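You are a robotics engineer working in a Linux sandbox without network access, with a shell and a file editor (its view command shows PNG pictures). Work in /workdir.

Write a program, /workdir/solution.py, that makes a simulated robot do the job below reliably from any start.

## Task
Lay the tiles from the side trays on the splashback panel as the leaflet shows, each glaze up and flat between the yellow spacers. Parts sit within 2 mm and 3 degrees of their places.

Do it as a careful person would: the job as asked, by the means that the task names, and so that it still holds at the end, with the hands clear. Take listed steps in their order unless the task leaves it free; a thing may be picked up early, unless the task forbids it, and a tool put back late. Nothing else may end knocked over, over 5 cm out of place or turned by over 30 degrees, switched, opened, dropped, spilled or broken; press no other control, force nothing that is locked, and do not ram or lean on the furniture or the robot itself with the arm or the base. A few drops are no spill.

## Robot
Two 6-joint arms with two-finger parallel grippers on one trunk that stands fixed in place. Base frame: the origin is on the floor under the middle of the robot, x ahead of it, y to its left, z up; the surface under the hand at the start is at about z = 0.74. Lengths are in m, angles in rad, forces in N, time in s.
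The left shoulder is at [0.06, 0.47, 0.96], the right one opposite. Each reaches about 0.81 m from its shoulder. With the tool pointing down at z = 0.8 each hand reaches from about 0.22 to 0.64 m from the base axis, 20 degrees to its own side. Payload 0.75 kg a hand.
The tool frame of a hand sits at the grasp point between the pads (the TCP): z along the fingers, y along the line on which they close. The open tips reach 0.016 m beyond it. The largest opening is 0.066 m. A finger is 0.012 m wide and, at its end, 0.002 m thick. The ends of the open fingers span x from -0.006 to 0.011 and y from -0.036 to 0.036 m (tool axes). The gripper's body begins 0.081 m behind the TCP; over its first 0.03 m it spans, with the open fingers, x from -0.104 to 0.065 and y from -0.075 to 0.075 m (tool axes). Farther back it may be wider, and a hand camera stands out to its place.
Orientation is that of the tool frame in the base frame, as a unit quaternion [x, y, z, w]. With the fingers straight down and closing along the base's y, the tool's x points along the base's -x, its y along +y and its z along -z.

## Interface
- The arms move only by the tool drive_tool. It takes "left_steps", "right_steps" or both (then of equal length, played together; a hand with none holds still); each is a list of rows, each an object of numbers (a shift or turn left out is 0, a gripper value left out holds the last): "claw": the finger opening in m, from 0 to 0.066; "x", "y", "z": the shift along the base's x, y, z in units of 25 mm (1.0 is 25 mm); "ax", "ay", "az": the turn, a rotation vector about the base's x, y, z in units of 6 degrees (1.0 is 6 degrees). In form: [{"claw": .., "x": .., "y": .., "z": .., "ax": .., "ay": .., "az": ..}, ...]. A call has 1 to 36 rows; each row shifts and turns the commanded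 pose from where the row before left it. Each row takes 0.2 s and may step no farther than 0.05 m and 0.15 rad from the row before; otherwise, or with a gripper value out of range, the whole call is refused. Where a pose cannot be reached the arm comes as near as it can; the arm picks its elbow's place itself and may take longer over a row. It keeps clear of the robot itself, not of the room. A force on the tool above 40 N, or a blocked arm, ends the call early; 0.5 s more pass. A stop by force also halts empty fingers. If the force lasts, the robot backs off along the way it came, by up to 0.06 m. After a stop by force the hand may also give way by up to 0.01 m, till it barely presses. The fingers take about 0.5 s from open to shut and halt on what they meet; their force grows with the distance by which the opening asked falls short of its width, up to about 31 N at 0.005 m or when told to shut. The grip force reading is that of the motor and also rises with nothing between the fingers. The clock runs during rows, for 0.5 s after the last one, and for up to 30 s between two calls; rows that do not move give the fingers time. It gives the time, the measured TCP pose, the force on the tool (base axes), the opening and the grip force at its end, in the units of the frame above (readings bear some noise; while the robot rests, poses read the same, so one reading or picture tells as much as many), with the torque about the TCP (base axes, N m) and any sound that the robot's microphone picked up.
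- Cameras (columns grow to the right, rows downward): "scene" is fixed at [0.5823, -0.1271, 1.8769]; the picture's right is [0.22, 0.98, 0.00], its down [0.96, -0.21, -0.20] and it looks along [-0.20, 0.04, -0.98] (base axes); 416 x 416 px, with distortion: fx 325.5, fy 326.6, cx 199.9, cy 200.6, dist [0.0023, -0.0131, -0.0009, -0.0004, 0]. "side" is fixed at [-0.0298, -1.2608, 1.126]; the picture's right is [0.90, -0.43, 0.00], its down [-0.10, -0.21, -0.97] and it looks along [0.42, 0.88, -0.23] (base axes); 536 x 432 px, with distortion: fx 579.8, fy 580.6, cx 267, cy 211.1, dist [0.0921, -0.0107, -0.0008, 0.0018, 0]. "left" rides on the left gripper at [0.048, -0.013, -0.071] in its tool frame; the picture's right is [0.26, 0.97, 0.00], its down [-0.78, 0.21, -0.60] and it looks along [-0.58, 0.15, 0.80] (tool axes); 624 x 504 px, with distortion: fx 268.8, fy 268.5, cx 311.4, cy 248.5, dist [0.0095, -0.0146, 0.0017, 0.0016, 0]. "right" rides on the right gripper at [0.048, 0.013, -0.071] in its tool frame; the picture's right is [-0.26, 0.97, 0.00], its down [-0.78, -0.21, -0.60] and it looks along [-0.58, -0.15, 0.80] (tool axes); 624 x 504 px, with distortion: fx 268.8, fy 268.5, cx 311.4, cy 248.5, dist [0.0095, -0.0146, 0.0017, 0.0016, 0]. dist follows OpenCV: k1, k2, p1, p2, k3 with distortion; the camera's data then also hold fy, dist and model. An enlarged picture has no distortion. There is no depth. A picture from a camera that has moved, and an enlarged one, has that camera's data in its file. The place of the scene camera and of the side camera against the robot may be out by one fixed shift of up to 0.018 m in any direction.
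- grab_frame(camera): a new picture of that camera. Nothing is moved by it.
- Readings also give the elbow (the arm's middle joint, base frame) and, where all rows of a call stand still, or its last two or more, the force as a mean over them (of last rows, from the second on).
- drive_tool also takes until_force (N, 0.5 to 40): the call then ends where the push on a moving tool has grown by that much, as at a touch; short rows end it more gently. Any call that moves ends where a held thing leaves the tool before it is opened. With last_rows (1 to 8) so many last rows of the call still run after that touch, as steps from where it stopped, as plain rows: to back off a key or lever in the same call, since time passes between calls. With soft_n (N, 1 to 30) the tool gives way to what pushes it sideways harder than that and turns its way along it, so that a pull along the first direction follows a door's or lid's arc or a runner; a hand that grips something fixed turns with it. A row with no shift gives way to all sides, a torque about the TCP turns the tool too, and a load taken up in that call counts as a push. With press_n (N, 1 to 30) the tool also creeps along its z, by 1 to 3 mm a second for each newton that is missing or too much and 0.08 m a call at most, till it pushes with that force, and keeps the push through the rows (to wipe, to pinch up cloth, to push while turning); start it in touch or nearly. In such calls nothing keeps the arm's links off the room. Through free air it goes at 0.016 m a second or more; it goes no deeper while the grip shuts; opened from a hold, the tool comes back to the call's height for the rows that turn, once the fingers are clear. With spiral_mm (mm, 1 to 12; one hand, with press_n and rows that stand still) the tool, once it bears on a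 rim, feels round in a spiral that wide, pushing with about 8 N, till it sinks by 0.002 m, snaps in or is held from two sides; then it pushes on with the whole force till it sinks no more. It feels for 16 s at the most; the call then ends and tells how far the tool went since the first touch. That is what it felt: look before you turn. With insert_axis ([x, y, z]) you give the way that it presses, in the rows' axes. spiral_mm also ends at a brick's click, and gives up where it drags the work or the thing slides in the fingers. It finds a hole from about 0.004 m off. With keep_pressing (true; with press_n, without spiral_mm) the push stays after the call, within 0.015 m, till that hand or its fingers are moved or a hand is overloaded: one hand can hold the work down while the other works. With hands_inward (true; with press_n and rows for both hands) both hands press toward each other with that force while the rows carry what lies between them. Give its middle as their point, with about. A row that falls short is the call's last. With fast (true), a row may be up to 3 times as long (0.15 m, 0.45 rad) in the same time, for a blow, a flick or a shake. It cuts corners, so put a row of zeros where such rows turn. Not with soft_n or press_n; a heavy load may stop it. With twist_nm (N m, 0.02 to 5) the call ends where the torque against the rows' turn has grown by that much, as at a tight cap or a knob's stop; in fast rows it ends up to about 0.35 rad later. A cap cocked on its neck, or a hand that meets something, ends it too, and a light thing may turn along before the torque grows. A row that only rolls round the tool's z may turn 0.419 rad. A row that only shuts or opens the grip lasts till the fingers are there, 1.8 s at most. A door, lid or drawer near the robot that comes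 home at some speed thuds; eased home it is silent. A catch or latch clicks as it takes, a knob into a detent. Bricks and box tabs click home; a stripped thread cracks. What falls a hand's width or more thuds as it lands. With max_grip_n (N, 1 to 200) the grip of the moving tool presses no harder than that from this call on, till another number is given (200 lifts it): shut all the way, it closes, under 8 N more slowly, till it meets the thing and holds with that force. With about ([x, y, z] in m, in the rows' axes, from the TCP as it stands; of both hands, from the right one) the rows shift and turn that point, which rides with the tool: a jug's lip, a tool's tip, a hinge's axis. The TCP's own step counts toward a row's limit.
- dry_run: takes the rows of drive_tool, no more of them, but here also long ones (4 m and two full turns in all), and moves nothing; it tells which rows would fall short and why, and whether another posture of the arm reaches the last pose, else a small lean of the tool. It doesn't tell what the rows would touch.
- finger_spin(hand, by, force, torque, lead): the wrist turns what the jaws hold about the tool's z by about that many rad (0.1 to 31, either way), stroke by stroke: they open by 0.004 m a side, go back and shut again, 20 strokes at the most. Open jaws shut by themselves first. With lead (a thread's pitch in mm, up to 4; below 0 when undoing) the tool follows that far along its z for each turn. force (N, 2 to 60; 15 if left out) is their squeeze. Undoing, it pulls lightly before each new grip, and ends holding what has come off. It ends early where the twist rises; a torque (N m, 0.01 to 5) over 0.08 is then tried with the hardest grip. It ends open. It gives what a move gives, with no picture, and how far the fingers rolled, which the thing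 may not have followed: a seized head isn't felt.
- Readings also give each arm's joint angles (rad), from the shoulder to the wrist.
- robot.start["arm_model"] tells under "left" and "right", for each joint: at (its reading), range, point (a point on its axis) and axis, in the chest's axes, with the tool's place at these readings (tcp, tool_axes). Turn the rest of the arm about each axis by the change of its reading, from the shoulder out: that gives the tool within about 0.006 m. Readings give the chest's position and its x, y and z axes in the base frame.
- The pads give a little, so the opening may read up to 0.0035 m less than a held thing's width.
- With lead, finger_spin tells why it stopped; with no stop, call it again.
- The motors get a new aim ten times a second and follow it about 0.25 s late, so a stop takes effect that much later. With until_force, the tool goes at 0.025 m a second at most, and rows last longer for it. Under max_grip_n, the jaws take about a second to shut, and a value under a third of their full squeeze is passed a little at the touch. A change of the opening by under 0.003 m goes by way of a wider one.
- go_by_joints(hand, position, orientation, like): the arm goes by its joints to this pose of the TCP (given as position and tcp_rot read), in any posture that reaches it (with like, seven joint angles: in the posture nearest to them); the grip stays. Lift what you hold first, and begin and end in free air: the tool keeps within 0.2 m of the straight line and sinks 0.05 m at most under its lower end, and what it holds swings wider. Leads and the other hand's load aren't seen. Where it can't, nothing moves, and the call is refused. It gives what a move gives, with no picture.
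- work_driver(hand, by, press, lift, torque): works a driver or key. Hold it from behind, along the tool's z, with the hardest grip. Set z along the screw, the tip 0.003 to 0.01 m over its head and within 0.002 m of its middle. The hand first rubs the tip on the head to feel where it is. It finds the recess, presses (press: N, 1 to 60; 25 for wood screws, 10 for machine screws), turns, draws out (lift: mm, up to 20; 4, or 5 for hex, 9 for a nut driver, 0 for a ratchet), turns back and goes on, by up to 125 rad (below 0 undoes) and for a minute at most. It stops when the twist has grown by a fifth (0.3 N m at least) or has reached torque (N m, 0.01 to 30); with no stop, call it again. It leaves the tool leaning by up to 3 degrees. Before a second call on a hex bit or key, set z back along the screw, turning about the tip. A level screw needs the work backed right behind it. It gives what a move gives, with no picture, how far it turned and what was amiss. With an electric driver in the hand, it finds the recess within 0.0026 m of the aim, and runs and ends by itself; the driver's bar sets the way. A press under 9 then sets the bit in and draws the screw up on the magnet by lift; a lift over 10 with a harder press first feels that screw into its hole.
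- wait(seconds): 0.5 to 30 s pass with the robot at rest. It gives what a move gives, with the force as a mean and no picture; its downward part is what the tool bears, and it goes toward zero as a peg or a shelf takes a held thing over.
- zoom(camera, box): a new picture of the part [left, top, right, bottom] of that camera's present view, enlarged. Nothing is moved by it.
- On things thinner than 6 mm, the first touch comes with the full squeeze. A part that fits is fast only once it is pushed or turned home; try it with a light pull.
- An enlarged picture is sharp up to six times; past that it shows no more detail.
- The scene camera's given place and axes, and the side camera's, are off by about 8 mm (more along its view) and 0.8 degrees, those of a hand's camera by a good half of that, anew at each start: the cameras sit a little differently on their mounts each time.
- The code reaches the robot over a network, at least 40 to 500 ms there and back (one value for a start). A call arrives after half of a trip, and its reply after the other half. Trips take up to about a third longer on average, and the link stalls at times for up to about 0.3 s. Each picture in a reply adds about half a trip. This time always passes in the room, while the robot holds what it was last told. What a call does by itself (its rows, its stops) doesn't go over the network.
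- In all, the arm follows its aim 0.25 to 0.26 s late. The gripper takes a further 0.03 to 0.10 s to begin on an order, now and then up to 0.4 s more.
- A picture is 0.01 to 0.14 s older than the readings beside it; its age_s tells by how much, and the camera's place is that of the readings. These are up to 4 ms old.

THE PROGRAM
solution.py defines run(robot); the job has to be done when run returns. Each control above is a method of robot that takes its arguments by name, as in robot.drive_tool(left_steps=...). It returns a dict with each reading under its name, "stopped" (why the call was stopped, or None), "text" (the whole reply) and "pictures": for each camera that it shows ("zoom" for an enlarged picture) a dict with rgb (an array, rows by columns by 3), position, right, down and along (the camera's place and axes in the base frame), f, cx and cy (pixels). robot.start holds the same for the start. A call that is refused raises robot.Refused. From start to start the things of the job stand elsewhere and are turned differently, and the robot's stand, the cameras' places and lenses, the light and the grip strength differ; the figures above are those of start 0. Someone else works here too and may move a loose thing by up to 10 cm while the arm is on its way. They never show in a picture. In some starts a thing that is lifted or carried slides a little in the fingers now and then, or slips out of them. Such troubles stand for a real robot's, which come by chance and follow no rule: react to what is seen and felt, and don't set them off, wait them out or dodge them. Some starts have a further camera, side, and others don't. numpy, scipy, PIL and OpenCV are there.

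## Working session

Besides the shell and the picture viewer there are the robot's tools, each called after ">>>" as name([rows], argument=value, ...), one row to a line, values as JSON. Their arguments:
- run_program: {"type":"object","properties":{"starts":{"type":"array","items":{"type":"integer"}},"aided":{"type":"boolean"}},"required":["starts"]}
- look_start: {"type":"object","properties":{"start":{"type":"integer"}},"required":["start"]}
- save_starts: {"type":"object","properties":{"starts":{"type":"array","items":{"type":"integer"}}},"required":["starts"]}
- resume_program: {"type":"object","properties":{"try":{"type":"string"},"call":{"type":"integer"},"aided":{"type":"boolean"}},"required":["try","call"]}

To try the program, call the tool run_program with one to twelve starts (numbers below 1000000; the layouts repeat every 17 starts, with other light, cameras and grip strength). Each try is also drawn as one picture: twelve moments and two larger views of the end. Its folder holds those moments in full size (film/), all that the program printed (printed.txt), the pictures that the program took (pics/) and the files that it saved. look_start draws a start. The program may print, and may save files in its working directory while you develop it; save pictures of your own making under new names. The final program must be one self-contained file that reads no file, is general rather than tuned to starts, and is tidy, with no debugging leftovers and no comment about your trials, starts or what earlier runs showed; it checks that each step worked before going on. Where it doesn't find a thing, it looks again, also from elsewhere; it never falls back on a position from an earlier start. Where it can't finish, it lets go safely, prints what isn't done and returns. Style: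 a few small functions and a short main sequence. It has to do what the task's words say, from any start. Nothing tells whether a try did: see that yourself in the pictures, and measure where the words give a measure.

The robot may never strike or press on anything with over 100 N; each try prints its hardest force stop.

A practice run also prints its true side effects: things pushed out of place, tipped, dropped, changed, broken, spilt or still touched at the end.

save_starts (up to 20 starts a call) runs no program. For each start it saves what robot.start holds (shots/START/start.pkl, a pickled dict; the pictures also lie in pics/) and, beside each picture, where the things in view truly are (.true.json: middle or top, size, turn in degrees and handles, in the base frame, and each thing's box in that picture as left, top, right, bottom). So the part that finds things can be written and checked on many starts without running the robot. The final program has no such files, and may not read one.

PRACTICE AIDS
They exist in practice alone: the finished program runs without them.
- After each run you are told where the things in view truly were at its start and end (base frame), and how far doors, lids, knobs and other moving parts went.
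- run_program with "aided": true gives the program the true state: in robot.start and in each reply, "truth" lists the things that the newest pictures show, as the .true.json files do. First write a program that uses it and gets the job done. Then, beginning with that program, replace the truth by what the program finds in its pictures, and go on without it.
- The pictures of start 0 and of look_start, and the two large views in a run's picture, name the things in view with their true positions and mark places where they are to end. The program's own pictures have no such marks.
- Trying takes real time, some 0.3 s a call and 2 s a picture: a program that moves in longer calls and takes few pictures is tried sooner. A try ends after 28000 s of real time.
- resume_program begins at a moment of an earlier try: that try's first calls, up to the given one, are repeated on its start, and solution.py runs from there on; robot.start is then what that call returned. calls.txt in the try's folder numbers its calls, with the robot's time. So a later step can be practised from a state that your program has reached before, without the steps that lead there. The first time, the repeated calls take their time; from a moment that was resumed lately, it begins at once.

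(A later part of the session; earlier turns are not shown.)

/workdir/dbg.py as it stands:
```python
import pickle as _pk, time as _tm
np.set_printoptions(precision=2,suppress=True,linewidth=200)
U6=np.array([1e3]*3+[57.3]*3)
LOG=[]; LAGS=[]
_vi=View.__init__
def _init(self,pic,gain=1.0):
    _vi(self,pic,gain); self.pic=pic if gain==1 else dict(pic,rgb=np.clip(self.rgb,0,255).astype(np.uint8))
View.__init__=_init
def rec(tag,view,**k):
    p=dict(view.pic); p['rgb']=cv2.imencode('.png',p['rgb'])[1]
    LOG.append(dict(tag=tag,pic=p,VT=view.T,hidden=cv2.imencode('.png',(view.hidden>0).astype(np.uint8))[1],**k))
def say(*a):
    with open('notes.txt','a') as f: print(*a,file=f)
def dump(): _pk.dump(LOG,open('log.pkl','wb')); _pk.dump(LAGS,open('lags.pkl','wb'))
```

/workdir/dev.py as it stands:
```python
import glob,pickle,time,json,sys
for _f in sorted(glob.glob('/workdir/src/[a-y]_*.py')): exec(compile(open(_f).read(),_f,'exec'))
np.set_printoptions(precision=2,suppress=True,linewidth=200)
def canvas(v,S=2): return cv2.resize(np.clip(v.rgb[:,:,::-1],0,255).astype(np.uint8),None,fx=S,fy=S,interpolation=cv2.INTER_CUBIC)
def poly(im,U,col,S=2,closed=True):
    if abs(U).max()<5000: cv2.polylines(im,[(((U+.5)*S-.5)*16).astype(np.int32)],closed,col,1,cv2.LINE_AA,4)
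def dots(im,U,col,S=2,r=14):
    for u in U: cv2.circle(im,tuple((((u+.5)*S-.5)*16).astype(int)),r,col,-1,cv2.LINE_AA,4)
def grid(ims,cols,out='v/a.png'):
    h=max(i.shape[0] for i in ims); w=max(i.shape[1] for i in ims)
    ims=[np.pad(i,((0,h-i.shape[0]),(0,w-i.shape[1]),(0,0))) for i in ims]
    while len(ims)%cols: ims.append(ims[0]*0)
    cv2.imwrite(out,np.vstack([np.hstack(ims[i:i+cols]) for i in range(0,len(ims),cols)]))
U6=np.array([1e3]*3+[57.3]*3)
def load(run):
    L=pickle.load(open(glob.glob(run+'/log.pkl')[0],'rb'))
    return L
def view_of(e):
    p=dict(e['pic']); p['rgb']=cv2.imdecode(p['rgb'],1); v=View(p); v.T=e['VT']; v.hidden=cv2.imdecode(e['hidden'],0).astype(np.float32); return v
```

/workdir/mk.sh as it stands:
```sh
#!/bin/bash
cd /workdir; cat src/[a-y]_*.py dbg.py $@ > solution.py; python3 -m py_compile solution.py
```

```bash
cd /workdir; sed -n 820,1160p /tmp/final_check.py
```

```text
# ---------------------------------------------------------------- the site

FROM_AFAR, FROM_NEAR, IN_HAND = range(3)
BARE = "bare"
TRAY_PITCH, RIM_Z = 0.072, 0.752
# Overlapping parts of the table for the scene camera to look at: x, y and radius.
AROUND_PANEL = (0.6, -0.41, 0.31), (0.38, -0.4, 0.29), (0.32, 0, 0.25), (0.38, 0.37, 0.27), (0.56, 0.38, 0.28)


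def outside(T, X, half=HALF):
    """How far points lie outside the outline of a tile, or of another rectangle, at T."""
    return (abs(apply(inv(T), X)[..., :2]) - half).max(-1)


def apart(a, b):
    return norm(a[:2, 3] - b[:2, 3])


def tray_around(places):
    """The pose of a tray and the half lengths of its rim, from the grid of tiles in it."""
    centres, turns = np.array([T[:3, 3] for T in places]), np.exp(4j * np.array([yaw_of(T) for T in places]))
    yaw = np.angle(np.median(turns.real) + 1j * np.median(turns.imag)) / 4
    T = flat(*centres.mean(0)[:2], TRAY_Z, yaw)
    return T, np.sqrt(3 * apply(inv(T), centres)[:, :2].var(0) + (TRAY_PITCH / 2) ** 2) + 0.01


def colour_from_afar(glaze):
    """What a tile seems to be from the colour of its top over that of a white one."""
    blueness = glaze[2] / glaze[0]
    return BARE if blueness < 0.88 else "blue" if blueness > 1.2 else "white" if glaze.mean() > 0.8 else "black"


class Tile:
    """A tile not yet laid. One that is stray has left its place in the tray, and is examined before it is gripped."""

    def __init__(self, place, colour, stray=False, steep=False):
        self.place, self.shown, self.colour, self.known = place, place, colour, FROM_AFAR
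        self.stray, self.steep, self.examined = stray, steep, False
        self.failed, self.unclear, self.strokes = [], 0, 0

    @property
    def face_down(self):
        return self.colour == BARE

    @property
    def stuck(self):
        """Whether it is due for a stroke: a steep one at once, any other after some tries that came to nothing."""
        tries = len(self.failed) + 2 * self.unclear
        return self.strokes <= tries // 2 if self.steep else self.strokes < tries // 4

    def take_over(self, old):
        """Keeps what was known of this tile; how it lies, only if it has not stirred."""
        turn = abs(np.sin(2 * yaw_of(inv(old.shown) @ self.shown)))
        if not self.face_down:
            self.colour, self.known = old.colour, old.known
        self.stray = old.stray or turn > 0.25 or self.face_down
        self.failed, self.unclear, self.strokes = old.failed, old.unclear, old.strokes
        if old.examined and turn < 0.12 and apart(old.shown, self.shown) < 2.5 * MM:
            self.place, self.examined = old.place, True


class Site:
    """What is known of the panel and the tiles."""

    def __init__(self, robot):
        self.robot, self.panel, self.trays, self.loose, self.shown = robot, None, [], [], {}
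        self.laid = {(r, c) for r in range(5) for c in range(8) if r > 2 or c > 5}
        self.colours, self.first_map, self.first_places, self.fresh, self.patience = {}, None, [], False, 30

    def laid_poses(self):
        return [cell_pose(cell) for cell in self.laid]

    def obstacles(self, but=None):
        return [self.panel @ T for T in self.laid_poses()] + [t.place for t in self.loose if t is not but]

    def off_panel(self, X):
        middle = np.array([2.5, 4]) * PITCH
        return outside(self.panel @ flat(*middle, 0), X, middle + 0.015)

    def over_panel(self, X, margin=0.0):
        return self.off_panel(X) < margin

    def off_rims(self, X):
        return np.min([np.ones(X.shape[:-1])] + [abs(outside(T, X, half)) for T, half in self.trays], 0)

    def elbow_room(self, tile, X):
        """How far points lie from the panel, the trays' rims and all tiles but this one."""
        gaps = [outside(t.place, X) for t in self.loose if t is not tile]
        return np.min(gaps + [self.off_panel(X), self.off_rims(X)], 0)

    def overview(self, middle, radius):
        """An enlarged picture of the scene camera around a point."""
        whole = View(self.robot.start["pictures"]["scene"])
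        half = min(whole.f[0] * radius / apply(inv(whole.T), middle)[2], whole.size.min() / 2)
        uv = np.clip(whole.px(inv(whole.T), middle), half, whole.size - half)
        box = [int(a) for a in np.r_[uv - half, uv + half]]
        return View(self.robot.zoom(camera="scene", box=box)["pictures"]["zoom"], gain_of(self.robot, "scene"))

    def locate_panel(self):
        windows = (0.52, -0.03, 0.27), (0.5, -0.06, 0.21), (0.52, 0, 0.36), (0.5, 0.1, 0.25), (0.5, -0.2, 0.25)
        for x, y, radius in windows:
            self.panel = find_panel(self.overview([x, y, BED_Z], radius))
            if self.panel is not None:
                return
        raise Trouble("the panel was not found")

    def squares(self, view, middle, radius):
        """Score, place and colour of the tiles that a picture shows around a point of the table."""
        found, base = [], inv(view.T)
        for place, score in find_squares(view, base @ middle, radius, step=1.5 * MM):
            place = middle @ place
            above = view.on_plane(base, view.px(base @ place, [[0, 0, THICK]]), BED_Z + THICK)[0]
            if self.over_panel(above):
                place[:3, 3] = above - [0, 0, THICK]
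            if view.sees(view.px(base @ place, ring(HALF, THICK))).all():
                found.append((score, place, glaze_of(view, base @ place)))
        return found

    def steep_tiles(self, views, white, level):
        """Tiles that stand or lean, told by a bare upper edge or by a change; x points to the side with more room."""
        def room(T):
            return min([0.1] + [apart(T, t.place) for t in level + tiles if self.cell_under(t.place) is None])

        image, eye, tiles = table_map(views), views[0].T[:3, 3], []
        clutter = cv2.dilate(bare_mask(self.first_map, white), np.ones((5, 5)))
        known = self.first_places + [t.place for t in level] + [self.panel @ T for T in self.laid_poses()]
        for T, width in [*patches(bare_mask(image, white) & ~clutter, 3),
                         *patches(changed_mask(image, self.first_map, known), 11)]:
            glaze, lying = image[tuple(np.int32((T[:3, 3] - MAP_CORNER)[:2] / MM))], width > 0.024
            T[:3, 3] += (eye - T[:3, 3]) * np.clip(0.036 - width, 0, 0.025)
            if room(T) > 0.033:
                sides = T @ flat(0.035, 0, 0), T @ flat(-0.035, 0, 0, np.pi)
                side = max(sides, key=lambda T: room(T) - self.over_panel(T[:3, 3]))
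                place = side @ pose((-0.015 - width / 2, 0, TRAY_Z - T[2, 3]))
                tiles.append(Tile(place, colour_from_afar(glaze / white) if lying else "white", stray=True, steep=True))
                tiles[-1].strokes = int(width > 0.033)
        return tiles

    def all_tiles(self):
        """The tiles that the scene camera shows on the panel and around it, laid or not."""
        middle, views, found, tiles, clear = apply(self.panel, [2 * PITCH, 4 * PITCH, 0]), [], [], [], []
        for x, y, radius in (*middle[:2], 0.29), *AROUND_PANEL:
            views.append(self.overview([x, y, TRAY_Z], radius))
            found += self.squares(views[-1], flat(x, y, TRAY_Z), radius)
        white = np.median([glaze for *_, glaze in found] or [1], 0)
        for score, place, glaze in sorted(found, key=lambda f: -f[0]):
            if all(apart(place, tile.place) > 0.03 for tile in tiles):
                tiles.append(Tile(place, colour_from_afar(glaze / white)))
                clear += tiles[-1:] if score > 0.4 else []
        if self.first_map is None:
            self.first_map, self.first_places = table_map(views), [tile.place for tile in tiles]
        steep = self.steep_tiles(views, white, clear) if len(clear) < 40 else []
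        return [t for t in tiles if t in clear or all(apart(t.place, s.place) > 0.045 for s in steep)] + steep

    def cell_under(self, place):
        """The cell that a tile seems to fill, if any."""
        T = inv(self.panel) @ place
        cell = tuple(int(i) for i in T[:2, 3] // PITCH)
        square = abs(np.sin(2 * yaw_of(T))) < 0.15 and apart(T, cell_pose(cell)) < 6 * MM
        return cell if square and 0 <= cell[0] < 5 and 0 <= cell[1] < 8 else None

    def survey(self):
        """Lists the loose tiles anew, keeping what was learnt of those that have not moved."""
        tiles, before, first = self.all_tiles(), self.loose, not self.shown
        self.shown = {self.cell_under(t.place): t.colour for t in tiles}
        self.loose = [t for t in tiles if self.cell_under(t.place) not in self.laid]
        for side in (-1, 1) if first else ():
            places = [t.place for t in self.loose if t.place[1, 3] * side > 0.1]
            self.trays += [tray_around(places)] if places else []
        moved = []
        for tile in [] if first else self.loose:
            old = next((t for t in before if apart(tile.place, t.shown) < 8 * MM and t.steep == tile.steep), None)
            if old is None:
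                tile.stray = True
                moved.append(tile)
            else:
                tile.take_over(old)
                before.remove(old)
        if len(moved) == len(before) == 1 and not (moved[0].face_down or before[0].face_down):
            moved[0].colour, moved[0].known = before[0].colour, min(before[0].known, FROM_NEAR)
        self.fresh = True

    def open_cells(self):
        return [cell for cell in self.colours if cell not in self.laid]

    def enter(self, tile, cell):
        self.loose.remove(tile)
        self.laid.add(cell)

    def tiles_for(self, colour):
        """The loose tiles of a colour or, failing those, the ones whose colour is hidden or may have been mistaken."""
        needed, found = [self.colours[cell] for cell in self.open_cells()], [t.colour for t in self.loose]
        doubtful = [t for t in self.loose if t.known < IN_HAND and found.count(t.colour) > needed.count(t.colour)]
        ranks = {t: 2 + t.known for t in doubtful}
        ranks.update({t: int(t.face_down) for t in self.loose if t.face_down or t.colour == colour})
        return [t for t in ranks if ranks[t] + t.unclear == min(rank + u.unclear for u, rank in ranks.items())]

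    def free_spot(self, but=None, gap=0.058, across=(0, -0.04, 0.04, -0.08, 0.08)):
        """A place on the table in front of the panel, clear of the loose tiles."""
        spots = [flat(apply(self.panel, [0, 4 * PITCH, 0])[0] - gap, y, TABLE_Z) for y in across]
        return max(spots, key=lambda T: min([0.075] + [apart(T, t.place) for t in self.loose if t is not but]))

    def turning_pose(self, tile, side):
        """A tile just above a free spot, tipped so far past upright that it will fall onto its other face."""
        spot = self.free_spot(tile, 0.125, side * np.array([0.05, 0.09, 0]))
        return spot @ flat(0, 0, 0.055, side * 66 * DEG) @ pose(R=rot([0, 108 * DEG, 0]))


# ---------------------------------------------------------------- planning

GRIP_DEPTH, CARRY_Z, BRACKET = 5 * MM, BED_Z + 28 * MM, 13 * MM
GRIPPER_BODY = [[x, k * half, -0.081] for x, half in ((0.065, 0.075), (-0.104, 0.03)) for k in (-1, 0, 1)]


def grip_pose(lean, back):
    """The tool in a tile's frame: the fingertips just below its top, and back from its middle by so much."""
    R = tool_turn(0, lean)
    lowest, pinch = R @ [4.3 * MM, 0, TIP_Z], R @ [(-0.7 + 5 * min(1, lean / (25 * DEG))) * MM, 0, TIP_Z]
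    return pose((-back - pinch[0], 0, THICK - GRIP_DEPTH - lowest[2]), R)


def grip_depth(grip):
    return THICK - apply(grip, [[4.3 * MM, 0, TIP_Z], [-5.7 * MM, 0, TIP_Z]])[:, 2].min()


# Each grip with what it costs: the more the tool leans and the farther back it holds, the farther the tile reaches.
GRIPS = [(abs(lean - 18) / 10 + (max(lean - 36, 0) / 8) ** 2 + abs(back) / 6, grip_pose(lean * DEG, back * MM))
         for lean in (0, 8, 14, 18, 22, 26, 30, 34, 38, 42, 45, 48) for back in (0, 7, 13, -13)]
GRIPS.sort(key=lambda grip: grip[0])


def hover_over(place, grip):
    return raised(place @ grip @ pose((0, 0, -0.025)), 0.025)


def carry_rise(place):
    """How far a tile has to rise to clear the panel."""
    return max(CARRY_Z - apply(place, ring(HALF, 0))[:, 2].min(), 0.02)


def tipped(place, roll):
    """A tile tipped sideways about its lower edge, which brings the wrist nearer to the shoulder."""
    edge = pose((0, -np.sign(roll) * HALF, 0))
    return place @ edge @ pose(R=rot([roll, 0, 0])) @ inv(edge)


def fits(site, arm, T, spare=0.0):
    """Whether the arm reaches a pose near the work and so much beyond it, with the gripper's body clear of the work."""
    out = (T[:3, 3] - arm.shoulder) * [1, 1, 0]
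    if min(arm.room(pose(spare * out / norm(out)) @ T), arm.room(raised(T, 0.04))) < 0:
        return False
    body = apply(T, GRIPPER_BODY)
    return (body[:, 2] > np.where(site.over_panel(body), BED_Z, TRAY_Z) + THICK + 4 * MM).all()


def least_roll(site, arm, goal, grip, most, spare=0.0):
    """The least that a tile has to be tipped at the goal for the arm to reach it, or None."""
    rolls = -arm.side * np.arange(0, most + DEG, 2 * DEG)
    return next((roll for roll in rolls if fits(site, arm, tipped(goal, roll) @ grip, spare)), None)


def crowding(site, tile, place, grip):
    """How far the panel, a rim or other tiles reach into the fingers' room on a tile's right and left, in mm."""
    x, beside = apply(grip, [0, 0, TIP_Z])[0], np.arange(1, 13)
    X = apply(place, [[[[x + dx * MM, side * (HALF + (d + 0.45 * up) * MM), THICK - GRIP_DEPTH + up * MM]
                        for dx in (-9, 0, 9) for up in (0, 8, 16)] for d in beside] for side in (-1, 1)])
    blocked = site.over_panel(X) & (X[..., 2] < BED_Z) | site.over_panel(X, BRACKET) & (X[..., 2] < TABLE_Z + BRACKET)
    blocked |= (site.off_rims(X) < 2 * MM) & (X[..., 2] < RIM_Z + 2 * MM)
    for other in site.obstacles(tile):
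        if apart(other, place) < 0.09:
            blocked |= (outside(other, X) < 0) & (apply(inv(other), X)[..., 2] < THICK - MM)
    return ((13 - beside) * blocked.any(2)).max(1)


def sidestep(site, tile, place, grip):
    """How far to a tile's left the open fingers go down, to keep off what lies close to one of its sides."""
    right, left = crowding(site, tile, place, grip)
    wary = (tile.stray or len(tile.failed) > 1) and not site.over_panel(place[:3, 3])
    return wary * np.clip(0.7 * (right - left), -3.5, 3.5) * MM


def way_out(site, arm, tile):
    """A frame on a tile, x the best way not yet tried to push it: from free room, into more and into better reach."""
    def merit(way):
        behind, ahead = apply(way, [[-0.04, 0, 0], [0.025, 0, 0]])
        room = 2 * min(site.elbow_room(tile, behind), 0.01) + site.elbow_room(tile, ahead)
        return room - abs(norm((ahead - arm.shoulder)[:2]) - 0.42) / 3

    ways = [flat(*tile.place[:3, 3], yaw_of(tile.place) + eighth * np.pi / 4) for eighth in range(8)]
    return sorted(ways, key=merit, reverse=True)[tile.strokes % 4]


def strain(arm, T):
    """What a pose costs for a nearly straight elbow, which makes the arm inexact and its force reading high."""
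    bend = arm.solve(T)[2]
    return 15 * max(0.72 - bend, 0) + 40 * max(arm.least_bend - bend, 0)


def pick_cost(site, arm, tile, place, grip):
    """What it costs to grip a tile from this side; a side from which that has failed costs more."""
    yaw = yaw_of(place)
    if abs(yaw) > 2.3 or not fits(site, arm, place @ grip, 9 * MM) or arm.room(hover_over(place, grip)) <= 0:
        return np.inf
    cost = strain(arm, place @ grip) + 0.4 * abs(yaw) + 10 * abs(place[2, 1])
    cost += 1.5 * crowding(site, tile, place, grip).sum()
    return cost + 8 * sum(abs(np.cos(yaw - failed)) > 0.7 for failed in tile.failed)


def best_move(site, arm, tile, goal):
    """The cheapest way for one arm to take a tile to the goal: cost, the tile's pose as gripped, and the grip."""
    best = np.inf, None, None
    for cost, grip in GRIPS:
        roll = least_roll(site, arm, raised(goal, 3 * MM), grip, 6 * DEG, 9 * MM) if cost < best[0] else None
        if roll is None:
            continue
        end = raised(tipped(goal, roll) @ grip, carry_rise(goal))
        cost += abs(roll) / (2 * DEG) + strain(arm, tipped(goal, roll) @ grip)
        for quarter in range(4):
            place = tile.place @ flat(0, 0, 0, quarter * np.pi / 2)
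            total, start = cost + pick_cost(site, arm, tile, place, grip), raised(place @ grip, carry_rise(place))
            if total < best[0] and min(map(arm.room, arm.route(start, end))) > 0:
                best = total, place, grip
    return best


def next_move(site, arms, cell, colour):
    """Chooses arm, tile and grip (None: push it), and tells whether it goes straight on or is set down on the way."""
    goal, spot, options = site.panel @ cell_pose(cell), site.free_spot(), []
    onward = min(best_move(site, arm, Tile(spot, colour), goal)[0] for arm in arms)
    in_the_way = [t for t in site.loose if site.over_panel(t.place[:3, 3], 0.01)]
    wanted = site.tiles_for(colour)
    blockers = [t for t in in_the_way if outside(goal, t.place[:3, 3]) < 0.03]
    for tile in blockers or [t for t in in_the_way if len(t.failed) + 2 * t.unclear < 5] or wanted:
        urge = 12 * tile.stray - 12 * tile.unclear + 6 * min(norm(tile.place[:2, 3] - arm.shoulder[:2]) for arm in arms)
        moves = []
        if tile in wanted or tile.face_down:
            moves += [(arm, site.turning_pose(tile, arm.side) if tile.face_down else goal, 0) for arm in arms]
        if apart(tile.place, spot) > 0.1 or tile.known < IN_HAND or tile.failed or tile in in_the_way:
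            moves += [(arm, spot, min(onward, 20) + 5) for arm in arms]
        for arm, target, extra in moves:
            cost, place, grip = best_move(site, arm, tile, target)
```

```bash
cd /workdir; sed -n 1160,1570p /tmp/final_check.py
```

```text
            cost, place, grip = best_move(site, arm, tile, target)
            options.append((cost + extra - urge, arm, tile, place, grip, target is not spot))
        if tile.stray and tile.strokes < 4:
            nearer = min(arms, key=lambda arm: norm(tile.place[:3, 3] - arm.shoulder))
            options.append((100 + tile.strokes, nearer, tile, tile.place, None, False))
    cost, *move = min(options, key=lambda option: option[0], default=[np.inf])
    if cost == np.inf:
        raise Trouble("no %s tile can be brought to its place" % colour)
    return move


# ---------------------------------------------------------------- handling

OPEN, LOOSE, SHUT = 0.058, 0.0508, 0.040
BISCUIT = np.array([1, 0.94, 0.74])
# What a tray's rim or the panel's edge may hide of a tile behind it, as another tile in that tile's frame.
SCREEN = pose((-2 * HALF, 0, 8 * MM))
# How far a tile may be expected off its pose: in a firm grip, sliding in the grip, and between the spacers.
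FIRM = np.array([0.15 * MM] * 3 + [0.2 * DEG] * 3)
SLIDING = np.array([4 * MM, 0.2 * MM, 3 * MM, 0.6 * DEG, 6 * DEG, 0.4 * DEG])
SEATED = np.array([0.7 * MM] * 3 + [0.4 * DEG, 0.4 * DEG, 0.6 * DEG])


def corner_misses(place, T):
    """How far the lower corners of a tile at T lie from those of a tile at the place, in the place's axes."""
    return apply(inv(place) @ T, ring(HALF, 0)) - ring(HALF, 0)


def sight_panel(site, arm, view, near, others=()):
    """Finds the spacers and joints around a point of the panel, corrects the arm by them and returns the panel seen."""
    guess, laid = inv(view.T) @ site.panel, site.laid_poses()
    fitted = fit_panel(view, guess, laid, others, near)
    if fitted[1] < 0.85:
        starts = [guess @ pose((x, y, 0)) for x, y in itertools.product((0, -6 * MM, 6 * MM), repeat=2)]
        starts.append(match_spacers(view, guess, laid + list(others), near, 0.02))
        fitted = max((fit_panel(view, start, laid, others, near) for start in starts), key=lambda f: f[1])
    T, share = fitted
    if share < 0.65:
        raise Trouble("the spacers were not seen")
    arm.learn(site.panel, T)
    return T


def side_colour(view, T):
    """A tile's colour from the near rim of its glaze, where no lamp is mirrored, against the biscuit below it."""
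    side = np.linspace([-HALF, -0.6 * HALF, 0], [-HALF, 0.6 * HALF, 0], 30)
    rim, body = (np.median(sample(view.rgb, view.px(T, side + [0, 0, z * MM])), 0) + 1 for z in (8.1, 4.5))
    red, green, blue = rim / body * BISCUIT
    if blue < 0.84 * red and 0.75 < red < 1.25:
        return BARE
    return "blue" if blue - (red + green) / 2 > 0.22 else "white" if green > 1.03 else "black"


def make_out(site, arm, tile, place, grip):
    """Looks at a tile from one side after the other till it shows clearly; returns the picture and its pose in it."""
    for turn in (0, 1, -1):
        side = place @ flat(0, 0, 0, turn * np.pi / 2)
        lookout = raised(hover_over(side, grip), 0.01 + 0.015 * (tile.unclear % 3))
        if turn and (abs(yaw_of(side)) > 2.3 or arm.room(lookout) < 0):
            continue
        arm.travel(lookout, OPEN)
        view = arm.look(None)
        others = [inv(view.T) @ T for T in site.obstacles(tile) if apart(T, place) > 0.04]
        T, share = hunt_tile(view, inv(view.T) @ side, others, (12 * DEG, 26 * DEG, 42 * DEG), tile.face_down)
        if share > max(0.86 - 0.08 * tile.unclear, 0.72):
            return view, T
    tile.unclear += 1
    raise Trouble("a stray tile was not made out")


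def examine(site, arm, tile, place, grip):
    """Looks how a stray tile lies; one that has come to lie in a cell of its colour counts as laid."""
    view, T = make_out(site, arm, tile, place, grip)
    if site.over_panel(place[:3, 3]):
        near = apply(inv(site.panel), place[:3, 3])
        view.T = site.panel @ inv(sight_panel(site, arm, view, near, [inv(site.panel) @ view.T @ T]))
    tile.place, tile.examined = view.T @ T, True
    cell = site.cell_under(tile.shown)
    if cell in site.open_cells() and tile.colour == site.colours[cell]:
        from_the_front = raised(site.panel @ cell_pose(cell) @ grip, 0.03)
        if arm.room(from_the_front) > 0:
            arm.travel(from_the_front)
        if is_seated(site, arm, cell):
            site.enter(tile, cell)


def spot_tile(site, arm, tile, place, grip):
    """Goes above the tile, finds it and corrects the arm by it."""
    arm.travel(hover_over(place, grip), OPEN)
    view = arm.look(None)
    guess = inv(view.T) @ place
    T, share = hunt_tile(view, guess, (), (), tile.face_down)
    if share < 0.8 and tile.stray:
        screened, better = hunt_tile(view, guess, [guess @ SCREEN], (), tile.face_down)
        T, share = (screened, better) if better > 0.88 else (T, share)
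    off, unknown = twist(inv(guess) @ T), min(norm(q - arm.q) for q, _ in arm.fixes)
    moved = norm(off[:2]) > (10 + 15 * unknown) * MM and not site.fresh
    if share < 0.7 or moved or norm(off[3:]) > 10 * DEG:
        raise Trouble("a tile is not where it was")
    arm.learn(place, T)
    site.fresh = False


def sight_tile(site, arm, tile, place):
    """Finds the tile between the fingers and corrects the arm by it; returns the picture and the tile's pose in it."""
    view = arm.look()
    neighbours = [inv(place) @ T for T in site.obstacles(tile) if 0.04 < apart(T, place) < 0.1]
    guess = inv(view.T) @ place
    T, share = fit_tile(view, guess, neighbours, spread(2, 1.2), 18, tile.face_down)
    for screens, sigma, reach in ([], spread(4, 4), 40), ([SCREEN], spread(3, 1.2), 28):
        if share < 0.75:
            other, better = fit_tile(view, guess, neighbours + screens, sigma, reach, tile.face_down)
            if better > 0.88 and norm(twist(inv(guess) @ other)[3:]) < 7 * DEG:
                T, share = other, better
    if share < 0.65:
        raise Trouble("a tile was lost from sight")
    arm.learn(place, T)
    return view, T


def approach(site, arm, tile, place, grip):
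    """Brings the open fingers just above a tile; tells whether its colour has only now been seen from near."""
    tile.examined = False
    spot_tile(site, arm, tile, place, grip)
    arm.settle(raised(place @ grip, 0.011))
    view, T = sight_tile(site, arm, tile, place)
    tile.examined = tile.stray
    if tile.known > FROM_AFAR or tile.stray or side_colour(view, T) == BARE:
        return False
    tile.colour, tile.known = side_colour(view, T), FROM_NEAR
    return True


def reach_down(site, arm, tile, place, grip):
    """Brings the open fingers down beside a tile and returns the tool's pose as seen, in the tile's frame.

    Where a finger stays on top of something next to the tile, a pinch moves the tile away from that.
    """
    aside = sidestep(site, tile, place, grip)
    goal = pose((0, aside, 0)) @ grip
    for leeway in (1.5 * MM, 2 * MM, 2.5 * MM):
        arm.settle(place @ goal, 4)
        reached = inv(arm.mount @ sight_tile(site, arm, tile, place)[1])
        if apart(reached, goal) < 2.5 * MM and abs(reached[2, 3] - goal[2, 3]) < leeway:
            return reached
        if arm.blocked():
            break
    for claw in (SHUT, OPEN) if aside else ():
        arm.grip(claw)
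    raise Trouble("the fingers did not get down beside a tile")


def pick(site, arm, tile, place, grip):
    """Grips the tile under the fingers by the top of two sides, and lifts it."""
    taken = twist(inv(grip) @ reach_down(site, arm, tile, place, grip)) * [1, 0, 1, 0, 1, 0]
    arm.tile, arm.held = tile, inv(grip @ untwist(taken) @ arm.mount)
    arm.grip(SHUT)
    if not arm.holds():
        arm.grip(OPEN)
        raise Trouble("the fingers did not close on a tile")
    arm.lift(carry_rise(place))
    view = arm.look()
    arm.held = held_tile(arm, view, FIRM * [2, 3, 2, 3, 2, 3])
    tile.colour, tile.known, tile.failed = side_colour(view, arm.held), IN_HAND, []


def held_tile(arm, view, sigma=FIRM):
    """The pose of the held tile in the camera's frame: as before, unless the picture shows that it slid."""
    if not arm.holds():
        raise Trouble("a tile slipped out of the fingers")
    T, share = fit_tile(view, arm.held, (), sigma, 6, arm.tile.face_down)
    slid, better = fit_tile(view, arm.held, (), SLIDING, 45, arm.tile.face_down) if share < 0.9 else (T, 0)
    in_place = share > 0.6 if arm.tile.face_down else border_shows(view, T)
    if better > max(share + 0.15, 0.9 if in_place else 0):
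        T, share = slid, better
    if share < 0.4 and not in_place:
        raise Trouble("the held tile was not seen")
    return T


def set_down(site, arm):
    """Leaves the held tile on the table."""
    tile, spot = arm.tile, site.free_spot(arm.tile)
    goal = spot @ inv(arm.mount @ arm.held)
    arm.travel(raised(goal, carry_rise(spot)))
    arm.settle(raised(goal, -2 * MM), rise=0.015)
    arm.grip(OPEN)
    tile.place = tile.shown = spot
    tile.stray, tile.examined, tile.steep = True, True, False
    arm.lift(0.05)


def turn_over(site, arm):
    """Lets the held tile tip over onto the table, and looks where it has come to lie."""
    goal = site.turning_pose(arm.tile, arm.side) @ inv(arm.mount @ arm.held)
    arm.lift(0.025)
    arm.travel(raised(goal, 0.04))
    arm.settle(goal, rise=0.015)
    arm.grip(OPEN)
    site.loose.remove(arm.tile)
    arm.lift(0.05)
    arm.park()
    site.survey()


def stroke(site, arm, tile):
    """Strokes with the shut fingers across the upper edge of a steep tile to lay it down, or pushes another aside."""
    way = tile.shown if tile.steep and not tile.examined else way_out(site, arm, tile)
    tips = apply(way, np.linspace([-0.045, 0, 0], [0.02 * tile.steep, 0, 0], 9))
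    tips[:, 2] = max(BED_Z + THICK if way is tile.shown else tile.place[2, 3] + 6 * MM,
                     (RIM_Z + 5 * MM) * (site.elbow_room(tile, tips).min() < 5 * MM),
                     (BED_Z + THICK + 6 * MM) * site.over_panel(tips, 0.01).any())
    tile.strokes, tile.examined = tile.strokes + 1, False
    outward = np.arctan2(*(tips[0] - arm.shoulder)[1::-1])
    for lean in (10, 0, -12, 25, 40, 50):
        path = [pose(X, tool_turn(outward, lean * DEG)) @ pose((0, 0, -TIP_Z)) for X in tips]
        if all(fits(site, arm, T, 9 * MM) for T in path):
            arm.travel(raised(path[0], 0.03), 4 * MM)
            arm.settle(path[0], 2)
            arm.follow(path)
            return


def is_seated(site, arm, cell):
    """Looks whether a tile lies flat in the cell: its edges have to fit that about as well as any tilted pose."""
    view, C = arm.look(), cell_pose(cell)
    panel = sight_panel(site, arm, view, C[:3, 3], [C])
    neighbours = [inv(C) @ T for T in site.laid_poses()]
    T, share = fit_tile(view, panel @ C, neighbours, SEATED, 10)
    tilted_share = fit_tile(view, panel @ C, neighbours, spread(3, 4))[1]
    return share > max(0.7, tilted_share - 0.15) and abs(corner_misses(panel @ C, T)).max() < 1.6 * MM


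def sight_held(site, arm, cell, place):
    """How far the held tile's lower corners are seen to be beside and above a place over the cell."""
    view = arm.look()
    now = held_tile(arm, view)
    if norm(twist(inv(arm.held) @ now) / FIRM) > 4:
        arm.held = now
    panel = sight_panel(site, arm, view, cell_pose(cell)[:3, 3], [inv(site.panel) @ view.T @ now])
    misses = corner_misses(panel @ place, now) @ place[:3, :3].T
    return abs(misses[:, :2]).max(), misses[:, 2].max()


def lower_into(site, arm, cell):
    """Lowers the held tile step by step, till it is seen to be between the spacers."""
    C, roll = cell_pose(cell), 0.0
    for step in range(12):
        grip = inv(arm.mount @ arm.held)
        low = max(grip_depth(grip) - 1.8 * MM, 2.5 * MM)
        needed = least_roll(site, arm, raised(site.panel @ C, low), grip, 12 * DEG, 4 * MM if step < 3 else 0)
        if needed is None or low > 6 * MM:
            raise Trouble("a tile cannot be laid as it is held")
        roll = max(roll, needed, key=abs)
        place = tipped(raised(C, (CARRY_Z - BED_Z, 0.012, low)[min(step, 2)]), roll)
        if step == 0:
            arm.travel(site.panel @ place @ grip)
        else:
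            arm.settle(site.panel @ place @ grip, min(step, 2))
        aside, above = sight_held(site, arm, cell, place)
        if step > 1 and (aside < 0.8 * MM and above < 3 * MM or aside < 1.1 * MM and low + above < 4.2 * MM):
            return
    raise Trouble("a tile did not go between the spacers")


def lay(site, arm, cell):
    lower_into(site, arm, cell)
    arm.grip(LOOSE)
    arm.lift(0.025)
    if not is_seated(site, arm, cell):
        raise Trouble("a tile does not lie flat")
    site.enter(arm.tile, cell)


# ---------------------------------------------------------------- the job

def check_camera(site, arm):
    """Finds how the hand's camera sits, with the bare table behind the fingers."""
    front = site.free_spot()[0, 3]
    for dx, y, z in ((-0.08, 0.1, 0.83), (-0.06, 0.16, 0.86), (-0.1, 0.02, 0.82)):
        arm.travel(pose((max(front + dx, 0.27), y * arm.side, z), tool_turn(0, 0)))
        if arm.calibrate():
            return
    raise Trouble("the fingers of the %s hand were not seen" % arm.name)


def take_bearings(site, arm):
    """Finds where the hand really is by the whole pattern of the spacers, while no new tile covers them."""
    for row, column, height in ((0, 3 + arm.side, 0.10), (-1, 3 + 2 * arm.side, 0.08), (1, 3 + arm.side, 0.09)):
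        arm.travel(site.panel @ cell_pose((row, column)) @ pose((0, 0, height), tool_turn(0, 28 * DEG)))
        view, near = arm.look(None), cell_pose((1, column))[:3, 3]
        view.T = site.panel @ inv(match_spacers(view, inv(view.T) @ site.panel, site.laid_poses(), near, 0.061))
        try:
            sight_panel(site, arm, view, near)
        except Trouble:
            continue
        arm.bearings = list(arm.recent)
        return arm.park()
    raise Trouble("the %s hand's camera did not find the panel" % arm.name)


def search_closely(site, arm, colour):
    """Looks over the table with the hand's camera for a tile that the scene camera does not show."""
    for x, y in ((0.42, 0.48), (0.54, 0.48), (0.66, 0.48), (0.66, 0.31), (0.53, 0.31), (0.4, 0.3), (0.35, 0.1)):
        middle = flat(x, y * arm.side, TRAY_Z)
        arm.travel(middle @ pose((-0.1, 0, 0.17), tool_turn(0, 22 * DEG)), OPEN)
        for _, place, _ in site.squares(arm.look(None), middle, 0.15):
            if all(apart(place, other) > 0.045 for other in site.obstacles()):
                site.loose.append(Tile(place, colour, stray=True))
    arm.park()


def leaflet(site):
    """The cells and their colours in the leaflet's order (white row, band, white row), each row from the middle out."""
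    blue_first = site.shown.get((1, 6)) == "blue" != site.shown.get((1, 7))
    band = ["blue", "black"] if blue_first else ["black", "blue"]
    columns = sorted(range(6), key=lambda column: abs((site.panel @ cell_pose((2, column)))[1, 3]))
    return {(row, column): band[column % 2] if row == 1 else "white" for row in (2, 1, 0) for column in columns}


def bring_tile(site, arms, cell):
    """One move toward filling a cell."""
    arm, tile, place, grip, direct = next_move(site, arms, cell, site.colours[cell])
    wanted = BARE if tile.face_down else site.colours[cell]
    for other in arms:
        if other is not arm:
            other.park()
    if grip is None or tile.stuck:
        stroke(site, arm, tile)
        return look_again(site, arms, site.colours[cell])
    if tile.stray and not tile.examined:
        return examine(site, arm, tile, place, grip)
    tile.failed.append(yaw_of(place))
    if approach(site, arm, tile, place, grip) and tile.colour != wanted and not site.over_panel(place[:3, 3], 0.01):
        tile.failed = []
        return arm.lift(0.03)
    pick(site, arm, tile, place, grip)
    if not direct or tile.colour != wanted:
        set_down(site, arm)
    elif tile.face_down:
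        turn_over(site, arm)
    else:
        lay(site, arm, cell)


def clear_hands(site, arms):
    """Empties the hands and takes them out of the way."""
    for arm, _ in itertools.product(arms, range(3)):
        with contextlib.suppress(Trouble):
            if arm.holds():
                arm.lift(0.025)
                set_down(site, arm)
            arm.park()


def look_again(site, arms, colour):
    """Finds the tiles anew: with the scene camera and, if that shows none for this colour, with those of the hands."""
    clear_hands(site, arms)
    site.survey()
    for arm in () if any(tile.unclear != 2 for tile in site.tiles_for(colour)) else arms:
        with contextlib.suppress(Trouble):
            search_closely(site, arm, colour)


def fill(site, arms, cell):
    """Brings a tile into the cell, trying again where a step fails."""
    failures = 0
    for _ in range(16):
        if cell in site.laid or failures > 6:
            return
        try:
            bring_tile(site, arms, cell)
        except Trouble:
            failures, site.patience = failures + 1, site.patience - 1
            if site.patience < 0:
                raise
            look_again(site, arms, site.colours[cell])
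            for arm in arms if failures % 3 == 0 else ():
                arm.forget()


def lay_all(site, arms):
    """Fills the cells in their order, and goes over them again while the scene camera shows an open one."""
    for _ in range(3):
        for cell in site.open_cells():
            fill(site, arms, cell)
        clear_hands(site, arms)
        site.survey()
        if site.loose:
            site.laid -= set(site.colours) - set(site.shown)
        if not site.open_cells():
            return


def run(robot):
    site, arms = Site(robot), [Arm(robot, "right"), Arm(robot, "left")]
    try:
        clear_hands(site, arms)
        site.locate_panel()
        for arm in arms:
            check_camera(site, arm)
            take_bearings(site, arm)
        site.survey()
        site.colours = leaflet(site)
        lay_all(site, arms)
    except (Trouble, robot.Refused) as trouble:
        clear_hands(site, arms)
        print("Not done: %d tiles are not laid, as %s." % (40 - len(site.laid), trouble))
    for cell in site.open_cells():
        print("Not done: the %s tile of row %d, column %d." % (site.colours[cell], *cell))
```

View /workdir/start0/pics/000_scene.png

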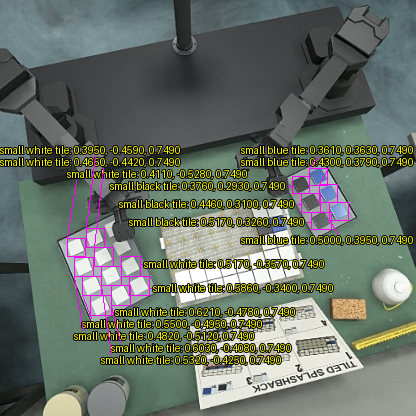

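```bash
cd /workdir; ./mk.sh; ls runs | tail -8; ls v | head -50; cat ends.py
```

```text
036_start105
036_start98
037_start102
037_start105
037_start96
037_start97
037_start98
037_start99
a.png
b.png
scene0.png
scene1.png
side0.png
side1.png
from dev import *
ims=[]
for r in sorted(glob.glob('runs/%s_*'%sys.argv[1])):
    e=load(r)[-1]; im=canvas(view_of(e),1); cv2.putText(im,r[5:],(5,20),0,.7,(0,0,255),2); ims.append(im)
grid(ims,4)
```

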